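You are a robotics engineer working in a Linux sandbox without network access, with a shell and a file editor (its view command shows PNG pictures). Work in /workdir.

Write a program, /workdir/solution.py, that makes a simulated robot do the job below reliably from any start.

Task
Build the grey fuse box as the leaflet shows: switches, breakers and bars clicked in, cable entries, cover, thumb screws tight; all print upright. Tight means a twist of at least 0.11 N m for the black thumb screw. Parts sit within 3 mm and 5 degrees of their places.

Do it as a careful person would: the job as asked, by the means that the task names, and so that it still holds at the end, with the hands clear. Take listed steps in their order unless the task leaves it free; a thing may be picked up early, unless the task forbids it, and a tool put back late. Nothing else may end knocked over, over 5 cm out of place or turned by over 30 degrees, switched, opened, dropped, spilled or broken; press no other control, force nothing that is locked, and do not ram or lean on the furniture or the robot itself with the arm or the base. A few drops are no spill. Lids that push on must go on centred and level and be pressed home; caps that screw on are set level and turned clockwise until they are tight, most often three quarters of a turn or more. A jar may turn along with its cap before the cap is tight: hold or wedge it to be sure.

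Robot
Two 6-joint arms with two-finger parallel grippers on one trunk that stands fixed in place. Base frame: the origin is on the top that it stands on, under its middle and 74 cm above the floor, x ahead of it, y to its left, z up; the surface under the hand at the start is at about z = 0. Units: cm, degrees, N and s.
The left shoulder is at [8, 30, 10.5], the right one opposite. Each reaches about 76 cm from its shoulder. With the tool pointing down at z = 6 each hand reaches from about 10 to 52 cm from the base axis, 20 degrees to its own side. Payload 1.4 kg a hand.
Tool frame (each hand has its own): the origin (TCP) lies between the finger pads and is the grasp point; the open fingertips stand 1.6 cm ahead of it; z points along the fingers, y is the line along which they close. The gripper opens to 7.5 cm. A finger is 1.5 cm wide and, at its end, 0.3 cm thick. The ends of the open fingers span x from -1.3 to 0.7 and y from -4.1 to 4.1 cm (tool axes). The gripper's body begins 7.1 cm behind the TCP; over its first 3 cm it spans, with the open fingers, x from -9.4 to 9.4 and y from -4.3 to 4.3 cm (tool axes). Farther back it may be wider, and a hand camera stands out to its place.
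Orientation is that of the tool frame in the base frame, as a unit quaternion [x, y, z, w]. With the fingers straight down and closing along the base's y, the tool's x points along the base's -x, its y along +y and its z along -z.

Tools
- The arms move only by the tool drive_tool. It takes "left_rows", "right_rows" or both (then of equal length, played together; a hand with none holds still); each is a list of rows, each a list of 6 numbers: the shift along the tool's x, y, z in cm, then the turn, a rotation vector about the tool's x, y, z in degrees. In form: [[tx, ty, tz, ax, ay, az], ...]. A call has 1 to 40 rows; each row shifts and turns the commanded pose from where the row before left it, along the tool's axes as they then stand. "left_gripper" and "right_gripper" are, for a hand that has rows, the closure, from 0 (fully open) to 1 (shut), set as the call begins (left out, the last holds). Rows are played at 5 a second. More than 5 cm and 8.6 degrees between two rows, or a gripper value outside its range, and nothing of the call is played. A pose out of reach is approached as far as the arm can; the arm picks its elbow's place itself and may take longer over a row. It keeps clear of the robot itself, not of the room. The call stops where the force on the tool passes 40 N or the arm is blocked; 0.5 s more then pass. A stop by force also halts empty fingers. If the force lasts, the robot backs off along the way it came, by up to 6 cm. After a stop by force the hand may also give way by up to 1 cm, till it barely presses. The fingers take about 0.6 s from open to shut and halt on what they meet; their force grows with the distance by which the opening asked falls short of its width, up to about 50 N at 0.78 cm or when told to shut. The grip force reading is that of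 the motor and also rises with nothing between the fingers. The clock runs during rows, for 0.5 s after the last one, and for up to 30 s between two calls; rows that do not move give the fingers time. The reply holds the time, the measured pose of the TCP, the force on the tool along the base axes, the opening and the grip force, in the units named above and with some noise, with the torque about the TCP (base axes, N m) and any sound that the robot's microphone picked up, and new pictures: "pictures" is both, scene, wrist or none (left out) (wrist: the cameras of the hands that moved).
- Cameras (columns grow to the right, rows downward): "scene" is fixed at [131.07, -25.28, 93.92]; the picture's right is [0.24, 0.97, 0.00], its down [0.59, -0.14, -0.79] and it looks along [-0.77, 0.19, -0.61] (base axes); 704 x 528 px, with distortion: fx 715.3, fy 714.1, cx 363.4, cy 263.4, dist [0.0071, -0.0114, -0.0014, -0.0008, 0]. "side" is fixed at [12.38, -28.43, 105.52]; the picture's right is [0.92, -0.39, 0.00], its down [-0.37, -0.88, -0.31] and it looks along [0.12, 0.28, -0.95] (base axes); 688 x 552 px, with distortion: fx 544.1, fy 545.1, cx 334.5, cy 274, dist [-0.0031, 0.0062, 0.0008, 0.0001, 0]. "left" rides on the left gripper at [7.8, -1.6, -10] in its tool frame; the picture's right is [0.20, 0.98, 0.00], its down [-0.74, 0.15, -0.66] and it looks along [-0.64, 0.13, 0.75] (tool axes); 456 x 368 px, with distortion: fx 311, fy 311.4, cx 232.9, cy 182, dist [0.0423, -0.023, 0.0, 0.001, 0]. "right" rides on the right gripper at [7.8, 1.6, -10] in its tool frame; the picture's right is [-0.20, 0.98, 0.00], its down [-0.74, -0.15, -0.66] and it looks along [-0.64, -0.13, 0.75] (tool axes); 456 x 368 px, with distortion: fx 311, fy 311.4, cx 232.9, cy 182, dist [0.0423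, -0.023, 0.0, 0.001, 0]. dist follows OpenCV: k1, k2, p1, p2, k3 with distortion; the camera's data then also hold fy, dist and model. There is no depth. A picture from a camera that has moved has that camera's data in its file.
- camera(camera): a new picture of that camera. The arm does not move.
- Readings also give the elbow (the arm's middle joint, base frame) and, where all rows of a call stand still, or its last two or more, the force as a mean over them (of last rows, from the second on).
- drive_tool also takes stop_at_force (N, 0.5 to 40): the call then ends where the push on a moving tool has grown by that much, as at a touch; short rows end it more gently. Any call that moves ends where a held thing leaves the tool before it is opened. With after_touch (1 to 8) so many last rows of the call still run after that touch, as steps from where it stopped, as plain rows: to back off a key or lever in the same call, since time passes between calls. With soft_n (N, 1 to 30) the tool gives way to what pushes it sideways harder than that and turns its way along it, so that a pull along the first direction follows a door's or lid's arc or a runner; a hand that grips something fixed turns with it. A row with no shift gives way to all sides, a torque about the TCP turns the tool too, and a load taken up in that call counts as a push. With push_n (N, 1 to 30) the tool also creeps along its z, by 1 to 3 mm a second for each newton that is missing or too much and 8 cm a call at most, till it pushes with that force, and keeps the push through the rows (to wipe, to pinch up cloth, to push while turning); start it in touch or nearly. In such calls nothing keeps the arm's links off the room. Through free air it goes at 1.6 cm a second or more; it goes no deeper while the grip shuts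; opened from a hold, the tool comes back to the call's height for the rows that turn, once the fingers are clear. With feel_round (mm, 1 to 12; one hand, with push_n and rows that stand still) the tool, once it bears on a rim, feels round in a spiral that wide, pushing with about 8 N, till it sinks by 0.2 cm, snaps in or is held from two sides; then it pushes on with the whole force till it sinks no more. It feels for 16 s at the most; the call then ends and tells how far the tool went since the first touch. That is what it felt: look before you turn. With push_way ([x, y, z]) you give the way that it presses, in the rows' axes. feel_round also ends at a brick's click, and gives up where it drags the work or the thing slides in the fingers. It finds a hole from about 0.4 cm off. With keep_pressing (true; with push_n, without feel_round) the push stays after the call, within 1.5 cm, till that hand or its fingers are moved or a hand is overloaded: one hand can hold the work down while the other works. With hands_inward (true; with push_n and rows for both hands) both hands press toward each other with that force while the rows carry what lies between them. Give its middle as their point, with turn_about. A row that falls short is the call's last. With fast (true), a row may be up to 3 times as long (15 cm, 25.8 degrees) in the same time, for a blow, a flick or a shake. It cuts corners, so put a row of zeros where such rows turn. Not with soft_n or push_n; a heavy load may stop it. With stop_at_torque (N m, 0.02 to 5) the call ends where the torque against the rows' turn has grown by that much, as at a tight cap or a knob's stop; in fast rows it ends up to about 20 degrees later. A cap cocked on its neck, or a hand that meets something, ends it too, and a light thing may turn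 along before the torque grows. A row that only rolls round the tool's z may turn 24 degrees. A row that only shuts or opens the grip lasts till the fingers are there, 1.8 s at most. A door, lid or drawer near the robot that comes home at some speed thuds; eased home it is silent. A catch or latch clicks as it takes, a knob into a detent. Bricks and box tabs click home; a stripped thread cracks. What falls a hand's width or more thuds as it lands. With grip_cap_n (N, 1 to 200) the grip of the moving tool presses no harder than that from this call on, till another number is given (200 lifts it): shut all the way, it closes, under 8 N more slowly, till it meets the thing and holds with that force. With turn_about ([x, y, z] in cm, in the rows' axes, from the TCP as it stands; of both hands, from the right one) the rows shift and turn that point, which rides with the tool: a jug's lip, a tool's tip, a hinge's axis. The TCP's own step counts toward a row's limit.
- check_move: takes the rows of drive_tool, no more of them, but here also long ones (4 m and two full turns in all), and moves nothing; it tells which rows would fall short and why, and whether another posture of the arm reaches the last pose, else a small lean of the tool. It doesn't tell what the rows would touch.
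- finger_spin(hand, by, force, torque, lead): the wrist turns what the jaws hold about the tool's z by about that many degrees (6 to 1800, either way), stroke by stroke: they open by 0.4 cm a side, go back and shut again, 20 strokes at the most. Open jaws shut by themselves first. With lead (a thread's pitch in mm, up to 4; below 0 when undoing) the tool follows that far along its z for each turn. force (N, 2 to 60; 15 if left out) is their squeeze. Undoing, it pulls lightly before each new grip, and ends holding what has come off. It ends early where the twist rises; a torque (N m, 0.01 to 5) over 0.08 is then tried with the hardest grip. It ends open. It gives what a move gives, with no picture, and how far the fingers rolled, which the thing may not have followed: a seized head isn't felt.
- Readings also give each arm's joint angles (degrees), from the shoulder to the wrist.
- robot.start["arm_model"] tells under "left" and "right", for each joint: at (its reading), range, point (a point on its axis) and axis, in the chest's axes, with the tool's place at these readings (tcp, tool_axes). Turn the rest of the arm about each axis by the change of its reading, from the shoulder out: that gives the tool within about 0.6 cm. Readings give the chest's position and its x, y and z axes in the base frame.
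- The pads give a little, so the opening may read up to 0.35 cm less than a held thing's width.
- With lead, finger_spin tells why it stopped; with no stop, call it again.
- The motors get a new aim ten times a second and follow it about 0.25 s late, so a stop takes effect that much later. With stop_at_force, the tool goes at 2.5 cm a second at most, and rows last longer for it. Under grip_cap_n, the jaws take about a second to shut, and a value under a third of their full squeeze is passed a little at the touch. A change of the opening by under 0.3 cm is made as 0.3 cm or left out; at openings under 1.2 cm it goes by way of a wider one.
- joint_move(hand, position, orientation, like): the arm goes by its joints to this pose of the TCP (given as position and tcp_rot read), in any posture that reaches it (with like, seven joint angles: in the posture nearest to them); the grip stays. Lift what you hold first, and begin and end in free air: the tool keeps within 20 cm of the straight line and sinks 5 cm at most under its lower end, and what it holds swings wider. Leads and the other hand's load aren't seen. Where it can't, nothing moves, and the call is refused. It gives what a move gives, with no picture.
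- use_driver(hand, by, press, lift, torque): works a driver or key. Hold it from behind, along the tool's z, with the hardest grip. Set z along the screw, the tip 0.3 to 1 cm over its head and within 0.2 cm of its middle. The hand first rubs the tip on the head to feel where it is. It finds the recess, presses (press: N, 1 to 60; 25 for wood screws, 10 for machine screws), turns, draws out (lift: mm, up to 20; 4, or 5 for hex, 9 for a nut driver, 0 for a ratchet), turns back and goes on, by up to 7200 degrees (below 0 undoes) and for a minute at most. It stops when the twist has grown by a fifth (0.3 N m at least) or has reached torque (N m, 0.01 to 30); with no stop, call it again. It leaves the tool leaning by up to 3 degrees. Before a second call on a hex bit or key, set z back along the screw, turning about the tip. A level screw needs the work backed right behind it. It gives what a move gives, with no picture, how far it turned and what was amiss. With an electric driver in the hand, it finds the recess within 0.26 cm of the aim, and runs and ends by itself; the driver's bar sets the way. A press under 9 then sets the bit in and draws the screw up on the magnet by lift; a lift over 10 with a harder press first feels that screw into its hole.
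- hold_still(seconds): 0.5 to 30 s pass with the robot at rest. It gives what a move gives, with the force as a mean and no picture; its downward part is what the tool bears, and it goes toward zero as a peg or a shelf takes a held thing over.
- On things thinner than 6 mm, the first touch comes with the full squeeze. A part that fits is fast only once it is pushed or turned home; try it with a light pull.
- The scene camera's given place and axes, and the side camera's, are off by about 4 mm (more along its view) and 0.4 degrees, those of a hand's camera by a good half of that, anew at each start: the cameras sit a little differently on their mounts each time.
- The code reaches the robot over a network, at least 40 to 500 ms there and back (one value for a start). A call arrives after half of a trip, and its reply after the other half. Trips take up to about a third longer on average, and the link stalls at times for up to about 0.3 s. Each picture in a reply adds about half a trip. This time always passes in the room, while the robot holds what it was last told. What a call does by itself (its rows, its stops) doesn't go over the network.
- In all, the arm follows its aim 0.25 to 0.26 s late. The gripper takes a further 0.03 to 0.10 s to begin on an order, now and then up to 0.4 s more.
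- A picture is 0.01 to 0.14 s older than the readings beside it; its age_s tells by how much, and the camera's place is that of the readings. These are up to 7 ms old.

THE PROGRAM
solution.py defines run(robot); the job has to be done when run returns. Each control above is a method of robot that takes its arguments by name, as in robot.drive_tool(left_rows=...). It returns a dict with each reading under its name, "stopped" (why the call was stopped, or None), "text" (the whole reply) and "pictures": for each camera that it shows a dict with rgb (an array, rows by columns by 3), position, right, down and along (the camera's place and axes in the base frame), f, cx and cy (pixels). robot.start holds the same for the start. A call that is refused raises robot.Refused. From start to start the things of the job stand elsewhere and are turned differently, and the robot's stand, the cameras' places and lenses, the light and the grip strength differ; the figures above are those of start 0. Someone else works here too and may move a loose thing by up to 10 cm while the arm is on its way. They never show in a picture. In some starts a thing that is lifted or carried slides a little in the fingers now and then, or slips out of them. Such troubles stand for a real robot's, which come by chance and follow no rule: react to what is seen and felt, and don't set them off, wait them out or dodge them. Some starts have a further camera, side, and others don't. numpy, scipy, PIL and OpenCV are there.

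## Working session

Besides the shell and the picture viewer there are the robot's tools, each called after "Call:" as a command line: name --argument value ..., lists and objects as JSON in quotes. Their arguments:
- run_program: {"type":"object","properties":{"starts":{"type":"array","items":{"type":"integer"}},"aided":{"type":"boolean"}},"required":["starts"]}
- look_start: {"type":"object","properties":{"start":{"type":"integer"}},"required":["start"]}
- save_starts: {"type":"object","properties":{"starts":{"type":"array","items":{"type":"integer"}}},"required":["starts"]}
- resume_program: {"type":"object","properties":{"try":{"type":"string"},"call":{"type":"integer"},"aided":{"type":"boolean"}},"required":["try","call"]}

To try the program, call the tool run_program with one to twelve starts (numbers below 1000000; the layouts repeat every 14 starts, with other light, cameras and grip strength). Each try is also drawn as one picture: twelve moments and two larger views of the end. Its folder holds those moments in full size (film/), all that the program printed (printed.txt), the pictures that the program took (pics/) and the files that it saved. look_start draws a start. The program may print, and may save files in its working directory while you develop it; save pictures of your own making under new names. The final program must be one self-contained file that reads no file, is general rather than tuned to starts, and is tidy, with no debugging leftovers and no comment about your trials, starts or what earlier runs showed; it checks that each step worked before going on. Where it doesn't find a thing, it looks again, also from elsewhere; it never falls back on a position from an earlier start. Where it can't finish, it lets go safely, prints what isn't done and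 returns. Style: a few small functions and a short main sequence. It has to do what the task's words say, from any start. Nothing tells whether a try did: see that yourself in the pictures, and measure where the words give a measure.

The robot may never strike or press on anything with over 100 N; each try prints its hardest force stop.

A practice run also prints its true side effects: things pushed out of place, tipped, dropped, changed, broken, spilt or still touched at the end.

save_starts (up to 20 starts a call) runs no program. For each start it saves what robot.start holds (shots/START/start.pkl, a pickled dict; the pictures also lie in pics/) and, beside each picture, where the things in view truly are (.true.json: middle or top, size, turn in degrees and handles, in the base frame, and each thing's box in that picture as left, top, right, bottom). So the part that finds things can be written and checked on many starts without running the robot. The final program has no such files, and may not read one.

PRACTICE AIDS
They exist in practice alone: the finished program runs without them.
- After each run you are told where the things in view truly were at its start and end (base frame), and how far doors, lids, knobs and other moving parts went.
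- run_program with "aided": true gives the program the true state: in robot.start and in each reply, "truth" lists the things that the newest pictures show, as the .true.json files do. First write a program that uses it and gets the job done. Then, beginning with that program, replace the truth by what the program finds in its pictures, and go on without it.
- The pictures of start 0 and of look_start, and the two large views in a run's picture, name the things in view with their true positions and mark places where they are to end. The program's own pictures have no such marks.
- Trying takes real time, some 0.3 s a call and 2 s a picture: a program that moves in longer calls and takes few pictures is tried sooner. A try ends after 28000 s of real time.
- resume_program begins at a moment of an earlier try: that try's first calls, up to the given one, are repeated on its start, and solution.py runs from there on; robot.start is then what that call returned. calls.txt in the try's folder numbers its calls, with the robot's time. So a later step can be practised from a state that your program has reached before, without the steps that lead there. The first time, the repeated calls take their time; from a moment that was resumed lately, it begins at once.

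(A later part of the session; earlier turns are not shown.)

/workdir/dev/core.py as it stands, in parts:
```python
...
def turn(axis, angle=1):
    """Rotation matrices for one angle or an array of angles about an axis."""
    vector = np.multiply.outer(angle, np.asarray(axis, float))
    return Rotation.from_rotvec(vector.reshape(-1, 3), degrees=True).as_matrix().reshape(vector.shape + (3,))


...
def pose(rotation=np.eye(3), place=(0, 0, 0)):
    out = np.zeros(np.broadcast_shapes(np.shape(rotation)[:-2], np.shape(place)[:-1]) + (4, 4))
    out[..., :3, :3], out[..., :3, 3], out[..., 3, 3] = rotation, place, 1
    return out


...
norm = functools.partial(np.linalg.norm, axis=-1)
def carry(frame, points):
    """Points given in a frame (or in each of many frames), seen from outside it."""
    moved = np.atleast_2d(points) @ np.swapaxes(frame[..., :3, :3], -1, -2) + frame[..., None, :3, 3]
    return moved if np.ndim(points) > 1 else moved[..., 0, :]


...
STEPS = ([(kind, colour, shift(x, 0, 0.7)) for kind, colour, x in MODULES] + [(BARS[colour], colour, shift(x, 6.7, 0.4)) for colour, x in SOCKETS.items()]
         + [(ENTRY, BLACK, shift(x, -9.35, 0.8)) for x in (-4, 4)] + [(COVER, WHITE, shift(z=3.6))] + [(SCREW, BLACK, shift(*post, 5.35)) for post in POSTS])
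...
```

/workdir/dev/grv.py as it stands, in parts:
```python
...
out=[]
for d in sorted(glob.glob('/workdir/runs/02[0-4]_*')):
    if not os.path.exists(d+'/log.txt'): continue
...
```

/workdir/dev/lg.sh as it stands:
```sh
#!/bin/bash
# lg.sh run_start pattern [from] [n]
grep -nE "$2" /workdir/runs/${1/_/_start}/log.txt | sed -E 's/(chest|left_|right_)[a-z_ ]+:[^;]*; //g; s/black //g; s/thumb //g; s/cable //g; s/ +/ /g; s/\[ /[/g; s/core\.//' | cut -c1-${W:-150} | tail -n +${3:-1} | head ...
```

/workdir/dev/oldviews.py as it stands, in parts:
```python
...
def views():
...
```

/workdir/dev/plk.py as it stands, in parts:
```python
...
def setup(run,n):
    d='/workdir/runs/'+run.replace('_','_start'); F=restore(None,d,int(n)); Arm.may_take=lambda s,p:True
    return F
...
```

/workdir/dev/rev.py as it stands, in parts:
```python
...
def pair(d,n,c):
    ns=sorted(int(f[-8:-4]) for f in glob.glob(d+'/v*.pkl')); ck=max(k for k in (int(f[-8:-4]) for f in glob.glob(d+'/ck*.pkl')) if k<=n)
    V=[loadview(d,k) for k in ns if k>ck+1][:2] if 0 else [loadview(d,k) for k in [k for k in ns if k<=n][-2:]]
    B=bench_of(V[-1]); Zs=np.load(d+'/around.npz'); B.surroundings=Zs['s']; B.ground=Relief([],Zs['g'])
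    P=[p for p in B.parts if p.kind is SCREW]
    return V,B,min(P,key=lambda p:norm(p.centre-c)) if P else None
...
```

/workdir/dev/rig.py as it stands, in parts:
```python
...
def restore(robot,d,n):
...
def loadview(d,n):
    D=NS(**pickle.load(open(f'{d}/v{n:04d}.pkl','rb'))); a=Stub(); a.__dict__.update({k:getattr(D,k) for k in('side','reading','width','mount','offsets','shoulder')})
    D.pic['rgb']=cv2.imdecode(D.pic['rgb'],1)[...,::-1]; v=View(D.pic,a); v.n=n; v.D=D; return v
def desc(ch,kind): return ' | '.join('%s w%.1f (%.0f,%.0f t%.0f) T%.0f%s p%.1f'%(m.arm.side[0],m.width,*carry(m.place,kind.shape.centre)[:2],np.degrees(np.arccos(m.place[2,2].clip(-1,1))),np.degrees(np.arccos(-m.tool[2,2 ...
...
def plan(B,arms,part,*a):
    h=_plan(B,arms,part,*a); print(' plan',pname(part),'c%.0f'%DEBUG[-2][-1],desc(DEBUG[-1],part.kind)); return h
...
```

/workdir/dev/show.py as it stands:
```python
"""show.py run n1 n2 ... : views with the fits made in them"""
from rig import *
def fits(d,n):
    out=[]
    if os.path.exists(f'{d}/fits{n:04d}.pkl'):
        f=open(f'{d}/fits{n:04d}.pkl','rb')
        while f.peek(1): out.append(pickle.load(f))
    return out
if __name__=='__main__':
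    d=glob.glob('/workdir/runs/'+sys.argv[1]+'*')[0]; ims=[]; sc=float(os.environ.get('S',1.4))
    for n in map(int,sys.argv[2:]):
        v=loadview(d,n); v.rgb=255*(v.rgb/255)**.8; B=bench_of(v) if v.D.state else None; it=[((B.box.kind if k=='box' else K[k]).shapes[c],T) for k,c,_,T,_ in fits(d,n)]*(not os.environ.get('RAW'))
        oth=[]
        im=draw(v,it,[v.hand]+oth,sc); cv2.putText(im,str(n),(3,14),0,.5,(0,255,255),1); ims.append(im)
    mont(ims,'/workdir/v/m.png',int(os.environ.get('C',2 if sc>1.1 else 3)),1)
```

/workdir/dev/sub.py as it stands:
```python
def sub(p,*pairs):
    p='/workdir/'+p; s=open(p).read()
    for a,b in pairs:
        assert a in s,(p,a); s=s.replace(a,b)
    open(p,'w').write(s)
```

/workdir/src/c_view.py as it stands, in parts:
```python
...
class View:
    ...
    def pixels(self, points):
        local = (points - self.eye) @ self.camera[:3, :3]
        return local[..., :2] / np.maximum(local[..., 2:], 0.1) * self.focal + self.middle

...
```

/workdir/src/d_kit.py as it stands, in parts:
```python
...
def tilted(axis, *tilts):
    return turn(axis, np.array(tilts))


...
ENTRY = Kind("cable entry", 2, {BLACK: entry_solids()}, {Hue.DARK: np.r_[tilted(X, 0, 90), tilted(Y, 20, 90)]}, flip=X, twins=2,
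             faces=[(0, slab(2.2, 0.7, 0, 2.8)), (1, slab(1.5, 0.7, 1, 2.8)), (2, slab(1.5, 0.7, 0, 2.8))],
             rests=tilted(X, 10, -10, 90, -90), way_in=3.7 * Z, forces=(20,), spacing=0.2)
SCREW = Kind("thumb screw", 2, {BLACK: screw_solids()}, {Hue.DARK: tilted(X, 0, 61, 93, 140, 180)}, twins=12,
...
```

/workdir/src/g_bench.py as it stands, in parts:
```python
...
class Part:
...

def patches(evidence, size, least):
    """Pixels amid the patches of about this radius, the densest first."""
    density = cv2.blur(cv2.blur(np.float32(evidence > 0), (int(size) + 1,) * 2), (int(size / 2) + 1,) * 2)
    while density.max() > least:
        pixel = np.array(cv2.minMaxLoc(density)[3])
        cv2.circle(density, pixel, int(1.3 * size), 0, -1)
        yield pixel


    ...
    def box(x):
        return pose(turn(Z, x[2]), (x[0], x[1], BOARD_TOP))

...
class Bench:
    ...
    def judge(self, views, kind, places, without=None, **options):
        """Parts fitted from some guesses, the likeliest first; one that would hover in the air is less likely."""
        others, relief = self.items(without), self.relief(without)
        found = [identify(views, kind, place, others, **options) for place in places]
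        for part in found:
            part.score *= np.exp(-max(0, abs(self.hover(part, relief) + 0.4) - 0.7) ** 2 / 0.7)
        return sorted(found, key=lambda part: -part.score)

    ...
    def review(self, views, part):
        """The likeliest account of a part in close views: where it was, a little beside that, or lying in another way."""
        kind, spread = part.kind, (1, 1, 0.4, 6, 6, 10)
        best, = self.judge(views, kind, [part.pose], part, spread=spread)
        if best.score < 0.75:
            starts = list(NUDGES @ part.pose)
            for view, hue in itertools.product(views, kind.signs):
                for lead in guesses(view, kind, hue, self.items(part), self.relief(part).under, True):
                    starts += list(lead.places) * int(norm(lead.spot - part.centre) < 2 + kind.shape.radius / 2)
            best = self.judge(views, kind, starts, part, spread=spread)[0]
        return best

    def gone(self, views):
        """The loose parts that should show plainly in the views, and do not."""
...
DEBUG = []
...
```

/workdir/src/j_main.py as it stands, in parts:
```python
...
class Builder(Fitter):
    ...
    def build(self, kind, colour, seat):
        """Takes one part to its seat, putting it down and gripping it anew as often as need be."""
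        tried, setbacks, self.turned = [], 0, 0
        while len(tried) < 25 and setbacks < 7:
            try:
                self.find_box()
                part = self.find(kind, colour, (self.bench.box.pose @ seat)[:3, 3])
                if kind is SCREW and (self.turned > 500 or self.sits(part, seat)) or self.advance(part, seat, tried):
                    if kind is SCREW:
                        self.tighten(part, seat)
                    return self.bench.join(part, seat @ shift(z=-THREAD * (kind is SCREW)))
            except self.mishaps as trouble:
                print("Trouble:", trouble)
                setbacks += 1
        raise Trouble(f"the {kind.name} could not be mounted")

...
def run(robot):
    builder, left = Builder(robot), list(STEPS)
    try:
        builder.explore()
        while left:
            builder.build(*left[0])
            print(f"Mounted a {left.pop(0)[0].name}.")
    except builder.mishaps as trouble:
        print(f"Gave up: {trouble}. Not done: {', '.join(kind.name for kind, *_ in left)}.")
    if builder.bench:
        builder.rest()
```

```bash
cd /workdir; sed -i 's/02\[0-4\]_/02[2-4]_/' dev/grv.py; timeout 560 dev/py dev/grv.py > /tmp/grv.txt 2>&1; wc -l /tmp/grv.txt; awk '$1<20{print $3}' /tmp/grv.txt | sort -n | tail -8 | tr '\n' ' '; echo; awk '$1<20 && $3>0.06' /tmp/grv.txt;  awk '$1>=20 && $2>.2' /tmp/grv.txt
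```

```text
58 /tmp/grv.txt
0.069 0.069 0.07 0.077 0.082 0.099 0.108 0.124 
0 0.79 0.099 0.91 024_373 1557 74 63 56 54 54 54 54 54 55 57 58 59 60 60 61 61 60 59 57 56 56 56 56 57 57 57 55 48 36
0 0.84 0.108 0.77 024_369 1400 56 62 64 63 63 64 64 64 66 68 69 69 69 69 69 69 70 69 67 65 63 62 62 62 61 61 61 65 70
0 0.85 0.082 0.96 024_371 2059 53 64 70 71 71 71 71 71 70 70 73 75 77 77 77 77 77 77 75 73 71 71 71 71 71 71 73 86 108
0 0.86 0.068 0.89 024_368 1531 81 74 71 71 71 71 71 71 71 73 75 77 77 77 77 77 76 75 72 70 70 71 71 71 71 71 70 64 51
0 0.87 0.077 0.93 024_376 1056 40 49 53 54 54 54 54 54 54 54 56 59 60 60 60 60 60 60 59 57 56 55 55 55 55 55 55 58 65
0 0.89 0.124 0.88 024_375 1609 56 67 71 71 70 70 69 69 69 70 72 73 73 72 71 71 71 70 69 66 64 63 62 61 61 61 60 63 70
0 0.99 0.065 0.89 024_368 1528 80 73 71 70 71 71 71 71 70 71 73 76 77 78 77 77 77 76 74 72 72 71 72 72 72 72 71 68 63
0 0.99 0.069 0.63 024_371 2056 92 82 79 79 80 80 80 79 79 80 82 85 86 86 86 87 87 86 84 81 79 79 79 79 79 79 79 75 62
0 0.99 0.07 0.65 024_369 1397 91 80 74 73 72 72 72 73 72 72 75 77 78 78 78 78 78 78 76 74 72 72 72 73 72 72 71 67 59
0 1.0 0.069 0.54 024_372 1995 51 46 43 43 43 43 43 43 43 43 45 46 46 46 46 46 47 46 45 44 43 43 43 43 43 42 42 38 30
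20 0.79 0.012 0.92 024_376 999 28 37 41 41 41 41 41 41 41 40 40 40 40 40 40 41 41 41 41 41 41 42 42 42 42 41 41 43 48
20 0.95 0.026 0.73 024_376 996 50 49 50 50 50 50 50 50 50 49 49 50 50 50 50 50 50 50 49 48 49 50 50 50 49 49 49 49 49
21 0.67 0.075 0.94 024_377 1541 74 53 39 33 31 31 31 31 32 32 33 34 34 34 34 34 33 32 31 29 29 29 30 30 30 30 29 28 25
21 0.85 0.078 0.74 024_377 1538 55 51 49 49 49 50 49 49 49 50 52 53 54 54 54 54 54 53 51 48 48 48 48 48 48 48 48 46 38
90 0.24 0.057 0.87 024_371 1987 43 39 37 35 34 34 34 34 34 34 35 35 35 36 36 36 35 35 34 34 33 33 34 35 37 40 44 49 54
90 0.29 0.125 0.88 024_374 2336 30 26 22 18 16 14 12 11 11 11 12 12 13 13 13 13 12 12 11 11 11 12 13 14 17 19 23 26 30
90 0.48 0.121 0.8 024_369 1357 48 42 38 35 33 33 32 32 32 32 33 33 33 33 33 32 32 32 31 30 30 29 28 28 28 29 31 35 39
90 0.5 0.227 0.83 024_372 1797 45 39 34 31 29 28 27 26 25 24 23 22 21 21 23 25 29 34 39 44 48 51 53 55 59 63 67 72 78
90 0.53 0.312 0.79 024_374 2170 10 7 5 4 4 4 4 5 5 6 7 7 8 8 8 8 8 8 8 8 8 8 8 8 9 10 13 18 25
90 0.55 0.27 0.93 024_372 1889 59 52 46 42 40 41 41 42 43 43 44 44 44 44 44 42 39 35 33 32 35 40 44 47 49 53 57 61 64
180 0.79 0.858 0.89 024_372 1943 54 69 76 77 77 76 69 49 30 34 56 72 77 77 77 77 78 76 68 51 39 47 64 74 77 76 77 87 107
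180 0.8 0.829 0.91 024_372 1934 53 68 75 76 76 74 66 46 30 37 58 72 76 76 76 76 75 73 63 48 41 51 65 73 75 75 77 88 107
180 0.84 0.883 0.86 024_374 2382 88 66 60 61 62 62 55 40 31 41 58 65 65 65 66 66 66 64 48 25 24 46 64 67 67 67 67 66 62
180 1.0 0.744 0.86 024_372 1931 65 75 79 79 79 76 64 44 35 48 69 78 80 80 80 80 79 75 59 39 37 56 73 79 80 79 80 88 104
180 1.0 0.749 0.86 024_372 1940 75 74 74 75 75 74 67 48 33 40 62 74 76 76 76 76 76 73 61 40 33 50 68 75 76 76 76 80 92
180 1.0 1.166 0.71 024_374 2379 55 66 72 72 72 72 66 44 23 33 61 74 74 74 74 73 73 73 61 32 19 37 64 73 73 73 73 76 94
```

```bash
cd /workdir; dev/py - <<'E'
from sub import sub
sub('src/d_kit.py',("rests=tilted(X, 10, -10, 90, -90), way_in=3.7 * Z","rests=tilted(X, 10, -10, 90, -90, 170, -170), way_in=3.7 * Z"))
sub('src/g_bench.py',('''def patches(evidence''','''def way_up(view, place, before):
    """A cable entry's pose, turned over if need be: on its head, it shows the two dark grooves of its underside.

    One that lies on its side is taken to be the same way round as before."""
    if abs(place[2, 2]) < 0.7:
        return max(place @ ENTRY.flips, key=lambda flip: flip[:3, 2] @ before[:3, 2])
    upright, headlong = sorted(place @ ENTRY.flips, key=lambda flip: -flip[2, 2])
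    grid = np.dstack(np.meshgrid(np.linspace(-1.3, 1.3, 27), np.linspace(-0.7, 0.7, 29), 0))
    profile = np.log(cv2.remap(view.rgb.mean(2), np.float32(view.pixels(carry(headlong, grid))), None, cv2.INTER_LINEAR).mean(1) + 5)
    return headlong if cv2.morphologyEx(profile, cv2.MORPH_BLACKHAT, np.ones((11, 1)))[4:-4].max() > 0.35 else upright


def patches(evidence'''),
('''            best = self.judge(views, kind, starts, part, spread=spread)[0]
''','''            best = self.judge(views, kind, starts, part, spread=spread)[0]
        if kind is ENTRY:
            best.pose = way_up(views[-1], best.pose, part.pose)
'''))
E
bash dev/build.sh; cat dev/plk.py | head -30; cat > dev/flp.py <<'E'
"""planner from upside-down entries"""
from rig import *
import time
class Rb:
    def check_move(s,**k): return dict(text='')
for run,n in (('024_start372',1934),('024_start374',2382)):
    d='/workdir/runs/'+run; ck=max(int(f[-8:-4]) for f in glob.glob(d+'/ck*.pkl') if int(f[-8:-4])<n)
    F=restore(None,d,ck)
    for a in F.arms: a.may_take=lambda p:True
    v=loadview(d,n); ns=sorted(int(f[-8:-4]) for f in glob.glob(d+'/v*.pkl')); v0=loadview(d,ns[ns.index(n)-1])
    p=min([p for p in F.bench.parts if p.kind is ENTRY],key=lambda p:norm(v.pixels(p.centre)-(228,110)))
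    f=F.bench.review([v0,v],p); print(run,f.score,f.centre,f.pose[2,2]); p.pose=f.pose
    seats=F.bench.box.pose@STEPS[10][2]@ENTRY.twins
    for yaw in range(0,180,30):
        c=p.centre; p.pose=pose(turn(Z,30),c)@pose(place=-c)@p.pose; t=time.time()
        try: core.plan(F.bench,F.arms,p,seats,[]); print('%.0fs c%.0f'%(time.time()-t,DEBUG[-2][-1]),desc(DEBUG[-1],ENTRY))
        except Trouble as e: print(e)
E
timeout 560 dev/py dev/flp.py 2>&1 | cut -c1-330
```

```text
"""plk.py run_start ck kindsuffix step : plan from a checkpoint"""
from rig import *
def setup(run,n):
    d='/workdir/runs/'+run.replace('_','_start'); F=restore(None,d,int(n)); Arm.may_take=lambda s,p:True
    return F
if __name__=='__main__':
    F=setup(*sys.argv[1:3]); B=F.bench; kind,col,seat=STEPS[int(sys.argv[3])]
    for p in B.parts:
        if p.kind is kind and p.colour==col:
            t=time.time()
            try: core.plan(B,F.arms,p,B.box.pose@seat@kind.twins,[]); print(p.centre,'c%.0f'%DEBUG[-2][-1],desc(DEBUG[-1],kind),'%.1fs'%(time.time()-t))
            except Trouble as e: print(p.centre,e)
    rel=B.relief(p); fr,w,poor=grips(kind)
    for s in B.box.pose@seat@kind.twins:
        for a in F.arms:
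            for seating in (0,1):
                c,cost,play=holds(a,rel,s@fr,w,s[:3,:3]@kind.way_in,seating); print(a.side,seating,len(c),sorted(set(w[c])),play.max() if len(c) else 0)
024_start372 0.8920138245072099 [17.23  7.59  1.08] -0.9999455853353186
9s c30 l w4.4 (17,8 t179) T1 p0.6 | l w4.4 (30,30 t170) T10 p1.0 | l w4.4 (30,30 t170) T50 p0.4 | l w4.4 (30,30 t90) T30 p0.4 | l w4.4 (30,30 t90) T40 p0.4 | l w4.4 (17,-6 t10) T40 p0.6 | r w1.4 (17,-6 t10) T10 p0.6 | r w1.4 (27,-4 t0) T0 p0.4
8s c30 r w4.4 (17,8 t179) T20 p0.4 | r w4.4 (26,-24 t170) T10 p0.6 | l w4.4 (26,-24 t170) T50 p0.4 | l w4.4 (34,29 t90) T30 p0.4 | l w4.4 (34,29 t90) T40 p0.4 | l w4.4 (17,-12 t10) T40 p0.6 | r w1.4 (17,-12 t10) T10 p0.6 | r w1.4 (27,-4 t0) T0 p0.4
7s c30 l w4.4 (17,8 t179) T1 p0.6 | l w4.4 (27,22 t170) T10 p1.0 | l w4.4 (27,22 t170) T50 p0.4 | l w4.4 (31,28 t90) T30 p0.4 | l w4.4 (31,28 t90) T40 p0.4 | l w4.4 (17,-10 t10) T40 p0.6 | r w1.4 (17,-10 t10) T10 p0.6 | r w1.4 (27,-4 t0) T0 p0.4
8s c31 r w4.4 (17,8 t179) T1 p0.6 | r w4.4 (26,-15 t170) T10 p0.4 | r w4.4 (26,-15 t170) T40 p0.4 | r w4.4 (27,29 t90) T40 p0.4 | l w4.4 (27,29 t90) T40 p0.4 | l w4.4 (17,-8 t10) T40 p0.6 | r w1.4 (17,-8 t10) T10 p0.6 | r w1.4 (27,-4 t0) T0 p0.4
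8s c31 r w4.4 (17,8 t179) T1 p0.6 | r w4.4 (26,-15 t170) T10 p0.4 | r w4.4 (26,-15 t170) T40 p0.4 | r w4.4 (27,29 t90) T40 p0.4 | l w4.4 (27,29 t90) T40 p0.4 | l w4.4 (17,-9 t10) T40 p0.6 | r w1.4 (17,-9 t10) T10 p0.6 | r w1.4 (27,-4 t0) T0 p0.4
7s c30 l w4.4 (17,8 t179) T1 p0.6 | l w4.4 (27,22 t170) T10 p1.0 | l w4.4 (27,22 t170) T50 p0.4 | l w4.4 (38,29 t90) T30 p0.4 | l w4.4 (38,29 t90) T40 p0.4 | l w4.4 (17,-12 t10) T40 p0.6 | r w1.4 (17,-12 t10) T10 p0.6 | r w1.4 (27,-4 t0) T0 p0.4
024_start374 0.8072801842273118 [25.46 33.72  2.47] -0.9999601808329858
7s c27 l w4.4 (25,34 t179) T49 p0.4 | l w4.4 (27,34 t90) T40 p0.2 | l w4.4 (27,34 t90) T30 p0.4 | l w4.4 (26,-23 t10) T50 p0.4 | r w1.4 (26,-23 t10) T10 p0.6 | r w1.4 (27,-4 t0) T0 p0.4
6s c30 l w4.4 (25,34 t179) T1 p0.6 | l w4.4 (30,32 t170) T10 p1.0 | l w4.4 (30,32 t170) T50 p0.4 | l w4.4 (30,32 t90) T30 p0.4 | l w4.4 (30,32 t90) T40 p0.4 | l w4.4 (16,-9 t10) T40 p0.6 | r w1.4 (16,-9 t10) T10 p0.6 | r w1.4 (27,-4 t0) T0 p0.4
7s c26 l w4.4 (25,34 t179) T49 p0.6 | l w4.4 (32,31 t90) T40 p0.2 | l w4.4 (32,31 t90) T30 p0.4 | l w4.4 (26,-23 t10) T50 p0.4 | r w1.4 (26,-23 t10) T10 p0.6 | r w1.4 (27,-4 t0) T0 p0.4
6s c28 l w4.4 (25,34 t179) T41 p0.4 | l w4.4 (27,18 t90) T50 p0.2 | l w4.4 (27,18 t90) T30 p0.4 | l w4.4 (26,-23 t10) T50 p0.4 | r w1.4 (26,-23 t10) T10 p0.6 | r w1.4 (27,-4 t0) T0 p0.4
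6s c27 l w4.4 (25,34 t179) T41 p0.4 | l w4.4 (27,26 t90) T50 p0.2 | l w4.4 (27,26 t90) T30 p0.4 | l w4.4 (26,-22 t10) T50 p0.4 | r w1.4 (26,-22 t10) T10 p0.6 | r w1.4 (27,-4 t0) T0 p0.4
7s c26 l w4.4 (25,34 t179) T51 p0.4 | l w4.4 (27,28 t90) T40 p0.2 | l w4.4 (27,28 t90) T30 p0.4 | l w4.4 (26,-23 t10) T50 p0.4 | r w1.4 (26,-23 t10) T10 p0.6 | r w1.4 (27,-4 t0) T0 p0.4
```

```bash
cd /workdir; for d in runs/024_start3* runs/023_start3*; do echo -n "${d: -3}: "; awk '/DONE cover/{c=1} c&&/X mouth/{m++} c&&/X hop/{h++} c&&/X rub \[/{r++} c&&/not run down/{n++} c&&/Trouble/{t++} c&&/DONE thumb/{printf "mouth %d hops %d rub %d norun %d trouble %d | ",m,h,r,n,t; m=h=r=n=t=0} END{print "left:",m,h,r}' $d/log.txt; done; for d in runs/025_start3*; do echo "${d: -3}: $(grep -v '^$' $d/printed.txt | sed 's/Mounted a //; s/Trouble: the //; s/Trouble: //' | uniq -c | sed 's/^ *//; s/^1 //' | tr '\n' ' ' | cut -c1-900)"; done
```

```text
368: mouth 1 hops 1 rub 0 norun 0 trouble 8 | left: 4 31 0
369: mouth 1 hops 1 rub 0 norun 0 trouble 0 | mouth 1 hops 2 rub 0 norun 0 trouble 0 | left: 0 0 0
370: mouth 1 hops 1 rub 27 norun 0 trouble 0 | mouth 1 hops 2 rub 13 norun 0 trouble 0 | left: 0 0 0
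371: mouth 1 hops 2 rub 0 norun 0 trouble 0 | mouth 1 hops 1 rub 0 norun 0 trouble 0 | left: 0 0 0
372: mouth 1 hops 1 rub 23 norun 0 trouble 1 | mouth 1 hops 2 rub 23 norun 0 trouble 0 | left: 0 0 0
373: mouth 1 hops 1 rub 0 norun 0 trouble 0 | mouth 1 hops 1 rub 0 norun 0 trouble 1 | left: 0 0 0
374: left:   
375: mouth 1 hops 5 rub 24 norun 0 trouble 0 | mouth 1 hops 1 rub 3 norun 0 trouble 0 | left: 0 0 0
376: mouth 1 hops 1 rub 28 norun 0 trouble 0 | mouth 1 hops 2 rub 12 norun 0 trouble 1 | left: 0 0 0
377: mouth 1 hops 1 rub 3 norun 0 trouble 0 | mouth 1 hops 1 rub 0 norun 0 trouble 0 | left: 0 0 0
350: mouth 1 hops 1 rub 0 norun 0 trouble 1 | mouth 1 hops 2 rub 0 norun 0 trouble 4 | left: 0 0 0
352: mouth 5 hops 42 rub 0 norun 0 trouble 3 | mouth 1 hops 1 rub 0 norun 0 trouble 0 | left: 0 0 0
353: mouth 1 hops 1 rub 0 norun 0 trouble 0 | mouth 1 hops 1 rub 0 norun 0 trouble 0 | left: 0 0 0
354: mouth 1 hops 5 rub 0 norun 0 trouble 1 | mouth 1 hops 4 rub 0 norun 0 trouble 2 | left: 0 0 0
357: left: 12 113 
359: mouth 1 hops 2 rub 0 norun 0 trouble 0 | mouth 1 hops 5 rub 0 norun 0 trouble 0 | left: 0 0 0
360: mouth 1 hops 1 rub 0 norun 0 trouble 0 | mouth 1 hops 1 rub 0 norun 0 trouble 0 | left: 0 0 0
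363: mouth 1 hops 2 rub 0 norun 0 trouble 0 | mouth 1 hops 1 rub 0 norun 0 trouble 0 | left: 0 0 0
378: 2 switch. 5 breaker. neutral bar. fuse box is not where it was earth bar. 2 cable entry. cover. hand is too near the robot's body 2 thumb screw. 
379: 2 switch. 5 breaker. neutral bar. earth bar. 2 cable entry. cover. 2 thumb screw. 
380: switch. no switch is to be found switch. 5 breaker. neutral bar. earth bar. 2 cable entry. a part slipped from the fingers cover. 2 thumb screw. 
381: 2 switch. 5 breaker. neutral bar. no way to take the earth bar to its place earth bar. cable entry. 2 hand is too near the robot's body cable entry. fuse box is not where it was cover. thumb screw. thumb screw is not rightly in the fingers thumb screw. 
382: switch. switch has moved hand is too near the robot's body no switch is to be found switch is not rightly in the fingers switch. 5 breaker. neutral bar. earth bar. 2 cable entry. cover is not rightly in the fingers cover. thumb screw. 5 thumb screw does not go in thumb screw has moved 10 thumb screw does not go in no way to take the thumb screw to its place thumb screw does not go in Gave up: the thumb screw could not be mounted. Not done: thumb screw. 
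383: 2 switch. 5 breaker. neutral bar. earth bar. fingers met something beside the cable entry 2 cable entry. cover. 2 thumb screw. 
384: 2 switch. 5 breaker. neutral bar. 2 earth bar is not rightly in the fingers earth bar. 2 cable entry. cover. 2 thumb screw. 
385: 2 switch. 5 breaker. neutral bar. earth bar. 2 cable entry. cover. 2 thumb screw. 
386: 2 switch. 5 breaker. neutral bar is not rightly in the fingers neutral bar. earth bar does not go in no earth bar is to be found fingers met something beside the earth bar no way to take the earth bar to its place earth bar. 2 cable entry. cover. 2 thumb screw. 
387: switch. a part slipped from the fingers switch. 5 breaker. neutral bar. earth bar. 2 cable entry. cover. 2 thumb screw. 
388: switch. a part slipped from the fingers switch is not rightly in the fingers switch. 5 breaker. neutral bar. earth bar. hand is too near the robot's body cable entry. fingers met something beside the cable entry cable entry. cover. screw does not lie in the fingers as it seemed thumb screw. hand is too near the robot's body thumb screw. 
389: 2 switch. 5 breaker. neutral bar. 3 earth bar is not rightly in the fingers earth bar. 2 cable entry. cover. 2 thumb screw. 
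```

```bash
cd /workdir; wc -l runs/025_start382/calls.txt; tail -3 runs/025_start382/calls.txt | cut -c1-400; ls runs/025_start382; W=140 dev/lg.sh 024_368 "X mouth|X hop|X    true|Trouble|DONE|rubbed" 1 200 | tail -75
```

```text
7786 runs/025_start382/calls.txt
7784 6830.0 s drive_tool
7785 6833.5 s drive_tool
7786 6834.5 s drive_tool
calls.txt
film
film.png
pics
printed.txt
solution.py
1358: X mouth [0.05 0.06 -0.05] 0.04186974044009517
1373: X hop aim [0. 0.] tip [-0.06 0.03 -0.91]
1485:DONE screw 3001s
1569: X true [-1.4 0.4 1.3] t 131 F [5.9 2. 2.4] whit
1572: X mouth [0.93 0.34 -1.06] 0.0099968273785489
1582: X true [1.4 0.3 1.3] t 132 F [-5.3 -3.2 -2.5] whit
1583: X hop aim [0. 0.] tip [0.1 0.07 0.26]
1594: X true [1.4 0.2 1.4] t 132 F [7. 3.8 3.2] whit
1595: X hop aim [-0.15 -0.05] tip [0. -0.08 0.19]
1603: X true [1.2 0.1 1.3] t 132 F [9.6 3.3 4.8] whit
1604: X hop aim [-0.2 0.1] tip [-0.15 0.02 0.24]
1612: X true [1.5 0.5 1.3] t 133 F [-6.3 -3.5 -3.9] whit
1613: X hop aim [-0.05 0.3 ] tip [-0. 0.38 0.28]
1623: X true [2. 0.1 1.3] t 132 F [-6.3 -3.7 -2.1] whit
1624: X hop aim [0.25 -0.2 ] tip [0.52 -0.15 0.27]
1634: X true [1.6 -0.2 1.6] t 132 F [-4.7 -1.9 -2.7] whit
1635: X hop aim [0.1 -0.3] tip [0.23 -0.35 0.24]
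1645: X true [1.2 -0.1 1.3] t 132 F [-4.6 -2.4 -2. ] whit
1646: X hop aim [-0.2 -0.25] tip [-0.11 -0.21 0.21]
1653: X true [1.8 0.3 1.3] t 132 F [1.8 0.1 0.4] whit
1654: X hop aim [0.3 0.15] tip [0.38 0.19 0.25]
1665: X true [0.9 0.5 1.4] t 132 F [3.7 1.6 0.2] whit
1666: X hop aim [-0.25 0.2 ] tip [-0.31 0.32 0.19]
1676: X true [0.9 0.1 1.3] t 132 F [-6.7 -2.2 -2.7] whit
1677: X hop aim [-0.35 -0.05] tip [-0.28 -0.1 0.21]
1697: X true [-0.1 -1. 1.3] t 131 F [1.4 1.3 0.7] whit
1700: X mouth [1.01 0.39 -1.14] 0.016863104349261526
1709: X true [0.7 -0.1 1.3] t 131 F [3.1 1.5 2.4] whit
1710: X hop aim [0. 0.] tip [0.14 0.07 0.03]
1719: X true [0.5 -0.2 1.3] t 131 F [-3.4 -1.4 -0.7] whit
1720: X hop aim [-0.1 -0.1] tip [-0.04 -0.18 -0.01]
1729: X true [0.5 -0. 1.3] t 131 F [-5.4 -2.6 -2.5] whit
1730: X hop aim [-0.15 0.1 ] tip [-0.09 0.19 0.05]
1740: X true [0.3 -0.2 1.3] t 131 F [0.7 1.2 -1. ] whit
1741: X hop aim [-0.25 -0.05] tip [-0.19 -0.08 0.03]
1751: X true [0.9 -0.3 1.3] t 132 F [-6.3 -2.9 -2. ] whit
1752: X hop aim [0.25 -0.15] tip [0.32 -0.16 0.02]
1762: X true [0.8 -0. 1.3] t 132 F [10. 4.5 2.2] whit
1763: X hop aim [0.15 0.3 ] tip [0.09 0.28 0.04]
1774: X true [0.3 -0. 1.3] t 131 F [7.1 4.2 4.3] whit
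1775: X hop aim [-0.35 0.1 ] tip [-0.25 0.15 -0.03]
1785: X true [0.8 -0.4 1.4] t 131 F [-6.5 -3. -3.4] whit
1786: X hop aim [0.1 -0.35] tip [0.23 -0.24 0.05]
1796: X true [1.1 -0.2 1.3] t 131 F [3.5 0.9 1.3] whit
1797: X hop aim [0.35 0.15] tip [0.41 0.05 0.07]
1808: X true [0.5 -0.5 1.3] t 131 F [-2.6 -0.4 0. ] whit
1809: X hop aim [-0.1 -0.4] tip [-0.05 -0.32 -0.02]
1835: X true [-1.6 0.3 1.3] t 131 F [-0.3 -1.1 -0.3] whit
1838: X mouth [1.15 0.42 -1.29] 0.027813562869527075
1850: X true [0.8 -0.1 1.3] t 132 F [9.7 3.3 3.6] whit
1851: X hop aim [0. 0.] tip [0.04 -0.03 0.15]
1860: X true [0.7 0.1 1.3] t 132 F [-0.1 -0.7 -0.7] whit
1861: X hop aim [-0.15 0.15] tip [-0.12 0.08 0.18]
1869: X true [1.3 0.4 1.3] t 132 F [7.1 4.1 2.3] whit
1870: X hop aim [0.15 0.2 ] tip [0.34 0.34 0.25]
1878: X true [0.4 -0.4 1.3] t 132 F [9.5 4.6 2.4] whit
1879: X hop aim [-0.1 -0.25] tip [-0.21 -0.31 0.16]
1887: X true [1.2 -0.1 1.3] t 132 F [-7.7 -3.9 -2.2] whit
1888: X hop aim [0.25 -0.1 ] tip [0.33 -0.14 0.22]
1898: X true [1.1 0.2 1.3] t 132 F [7.8 4.2 4. ] whit
1899: X hop aim [0.05 0.25] tip [0.2 0.22 0.17]
1910: X true [1.1 -0.1 1.3] t 132 F [3.3 2.2 1.3] whit
1911: X hop aim [0.05 -0.25] tip [0.19 -0.16 0.18]
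1921: X true [0.9 0.3 1.3] t 132 F [-3.4 -2.2 -1.7] whit
1922: X hop aim [-0.1 0.3] tip [0.03 0.35 0.21]
1931: X true [0.4 -0. 1.3] t 132 F [0.6 0.6 -0.2] whit
1932: X hop aim [-0.3 -0.05] tip [-0.33 -0.02 0.14]
1942: X true [0.9 -0.2 1.3] t 132 F [-3.8 -1. -1. ] whit
1943: X hop aim [0.05 -0.35] tip [0.13 -0.29 0.18]
1965: X true [0.3 -1. 2.5] t 135 F [-6. -1.2 -4.3] whit
1968: X mouth [0.34 0.12 -0.4 ] 0.20987851075258313
1980: X true [-0.3 -0.2 1.3] t 137 F [6.6 1.9 3. ] whit
1981: X hop aim [0. 0.] tip [0.37 0.4 -1.11]
2083:Trouble: no screw is to be found
2164:Trouble: no screw is to be found
```

```bash
cd /workdir; cat dev/pp.py; ls runs/025_start382/pics | grep png | sed 's/_.*//' | sort -n | awk '{printf "%s ",$1}' | cut -c1-4000 | tr ' ' '\n' | awk '$1>2300' | tr '\n' ' '
```

```text
"""pp.py run_start n1 n2 ... | a:b:step : montage of program pictures"""
import sys,glob,cv2,numpy as np,os
d='/workdir/runs/'+sys.argv[1].replace('_','_start')+'/pics/'; F={}
for f in glob.glob(d+'*.png'):
    if 'left' in f or 'right' in f: F[int(os.path.basename(f).split('_')[0])]=f
ns=[]
for a in sys.argv[2:]:
    if ':' in a: x=list(map(int,a.split(':')))+[1]; ns+=[n for n in sorted(F) if x[0]<=n<=x[1]][::x[2]]
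    else: ns.append(int(a))
S=float(os.environ.get('S',.56)); C=int(os.environ.get('C',5)); ims=[]
for n in ns:
    im=cv2.resize(cv2.imread(F[n]),None,fx=S,fy=S,interpolation=cv2.INTER_AREA if S<1 else cv2.INTER_CUBIC); im=np.uint8(255*(im/255)**float(os.environ.get('G',.8))); cv2.putText(im,'%d%s'%(n,F[n].split('_')[-1][0]),(3,14),0,.5,(0,255,255),1); ims.append(im)
ims+=[0*ims[0]]*(-len(ims)%C)
cv2.imwrite('/workdir/v/m.png',np.vstack([np.hstack(ims[i:i+C]) for i in range(0,len(ims),C)])); print(len(ns))
2302 2307 2318 2368 2382 2436 2448 2528 2540 2599 2611 2614 2617 2621 2626 2633 2636 2644 2657 2713 2728 2779 2790 2846 2858 2919 2931 2934 2937 2941 2946 2953 2956 2962 2977 3045 3059 3118 3132 3189 3202 3260 3271 3274 3277 3281 3286 3293 3296 3302 3310 3377 3392 3460 3473 3521 3535 3581 3593 3596 3599 3603 3608 3615 3618 3623 3638 3690 3703 3747 3759 3795 3807 3888 3900 3903 3906 3912 3917 3924 3935 3948 3951 3954 3959 3965 3971 3975 3978 3989 3994 4001 4008 4021 4025 4028 4032 4038 4045 4048 4052 4064 4118 4132 4183 4195 4265 4275 4345 4357 4360 4363 4367 4372 4379 4382 4389 4402 4454 4470 4536 4545 4597 4607 4682 4694 4697 4700 4706 4711 4717 4732 4745 4748 4751 4760 4766 4773 4776 4780 4794 4842 4855 4909 4921 4972 4983 5025 5035 5039 5042 5047 5052 5062 5065 5070 5082 5134 5151 5207 5218 5280 5293 5362 5374 5377 5380 5387 5393 5400 5403 5409 5421 5507 5519 5589 5601 5652 5666 5736 5748 5752 5755 5762 5767 5774 5779 5791 5794 5797 5801 5807 5814 5817 5825 5839 5902 5914 5964 5976 6024 6036 6117 6130 6133 6136 6140 6145 6151 6154 6159 6174 6235 6248 6289 6300 6381 6394 6498 6509 6512 6515 6520 6525 6534 6537 6542 6556 6606 6619 6658 6672 6720 6732 6789 6801 6804 6807 6811 6815 6822 6825 6833 6844 6889 6906 6980 6996 7049 7061 7113 7125 7128 7131 7135 7139 7146 7149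 7157 7169 7220 7235 7292 7304 7355 7370 7432 7444 7447 7450 7454 7462 7472 7476 7486 7489 7492 7501 7506 7512 7517 7531 7534 7537 7541 7546 7553 7556 7559 7577 7630 7642 7697 7706 7756 7771 7863 
```

```bash
cd /workdir; S=.93 C=3 dev/py dev/pp.py 025_382 2302 2307 2318 2368 2382 2436 2644 2657 2962; awk '$1>=2270 && $1<=2345' runs/025_start382/calls.txt | awk '{printf "%s:%s%s ",$1,$2,substr($4,1,1)}'
```

```text
9
2270:2064.5d 2271:2065.2d 2272:2066.0d 2273:2066.7d 2274:2067.5d 2275:2068.2d 2276:2069.0d 2277:2069.8d 2278:2070.5d 2279:2071.3d 2280:2072.0d 2281:2072.8d 2282:2073.6d 2283:2074.3d 2284:2075.1d 2285:2075.8d 2286:2076.6d 2287:2077.3d 2288:2078.1d 2289:2078.8d 2290:2079.6d 2291:2080.3d 2292:2081.1d 2293:2081.9d 2294:2082.6d 2295:2083.4d 2296:2084.2d 2297:2084.9d 2298:2085.7d 2299:2086.4d 2300:2087.2d 2301:2087.9d 2302:2088.7d 2303:2088.8c 2304:2089.8d 2305:2090.6d 2306:2091.3d 2307:2092.1d 2308:2092.8d 2309:2093.6d 2310:2094.4d 2311:2095.1d 2312:2095.9d 2313:2096.6d 2314:2097.4d 2315:2098.2d 2316:2098.9d 2317:2098.9c 2318:2100.0d 2319:2100.7d 2320:2101.5d 2321:2102.4d 2322:2103.2d 2323:2104.0d 2324:2104.7d 2325:2105.5d 2326:2106.4d 2327:2107.2d 2328:2107.9d 2329:2108.8d 2330:2109.6d 2331:2110.3d 2332:2111.1d 2333:2111.8d 2334:2112.6d 2335:2113.4d 2336:2114.1d 2337:2114.9d 2338:2115.6d 2339:2116.4d 2340:2117.2d 2341:2117.9d 2342:2118.7d 2343:2119.4d 2344:2120.2d 2345:2120.9d 
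```

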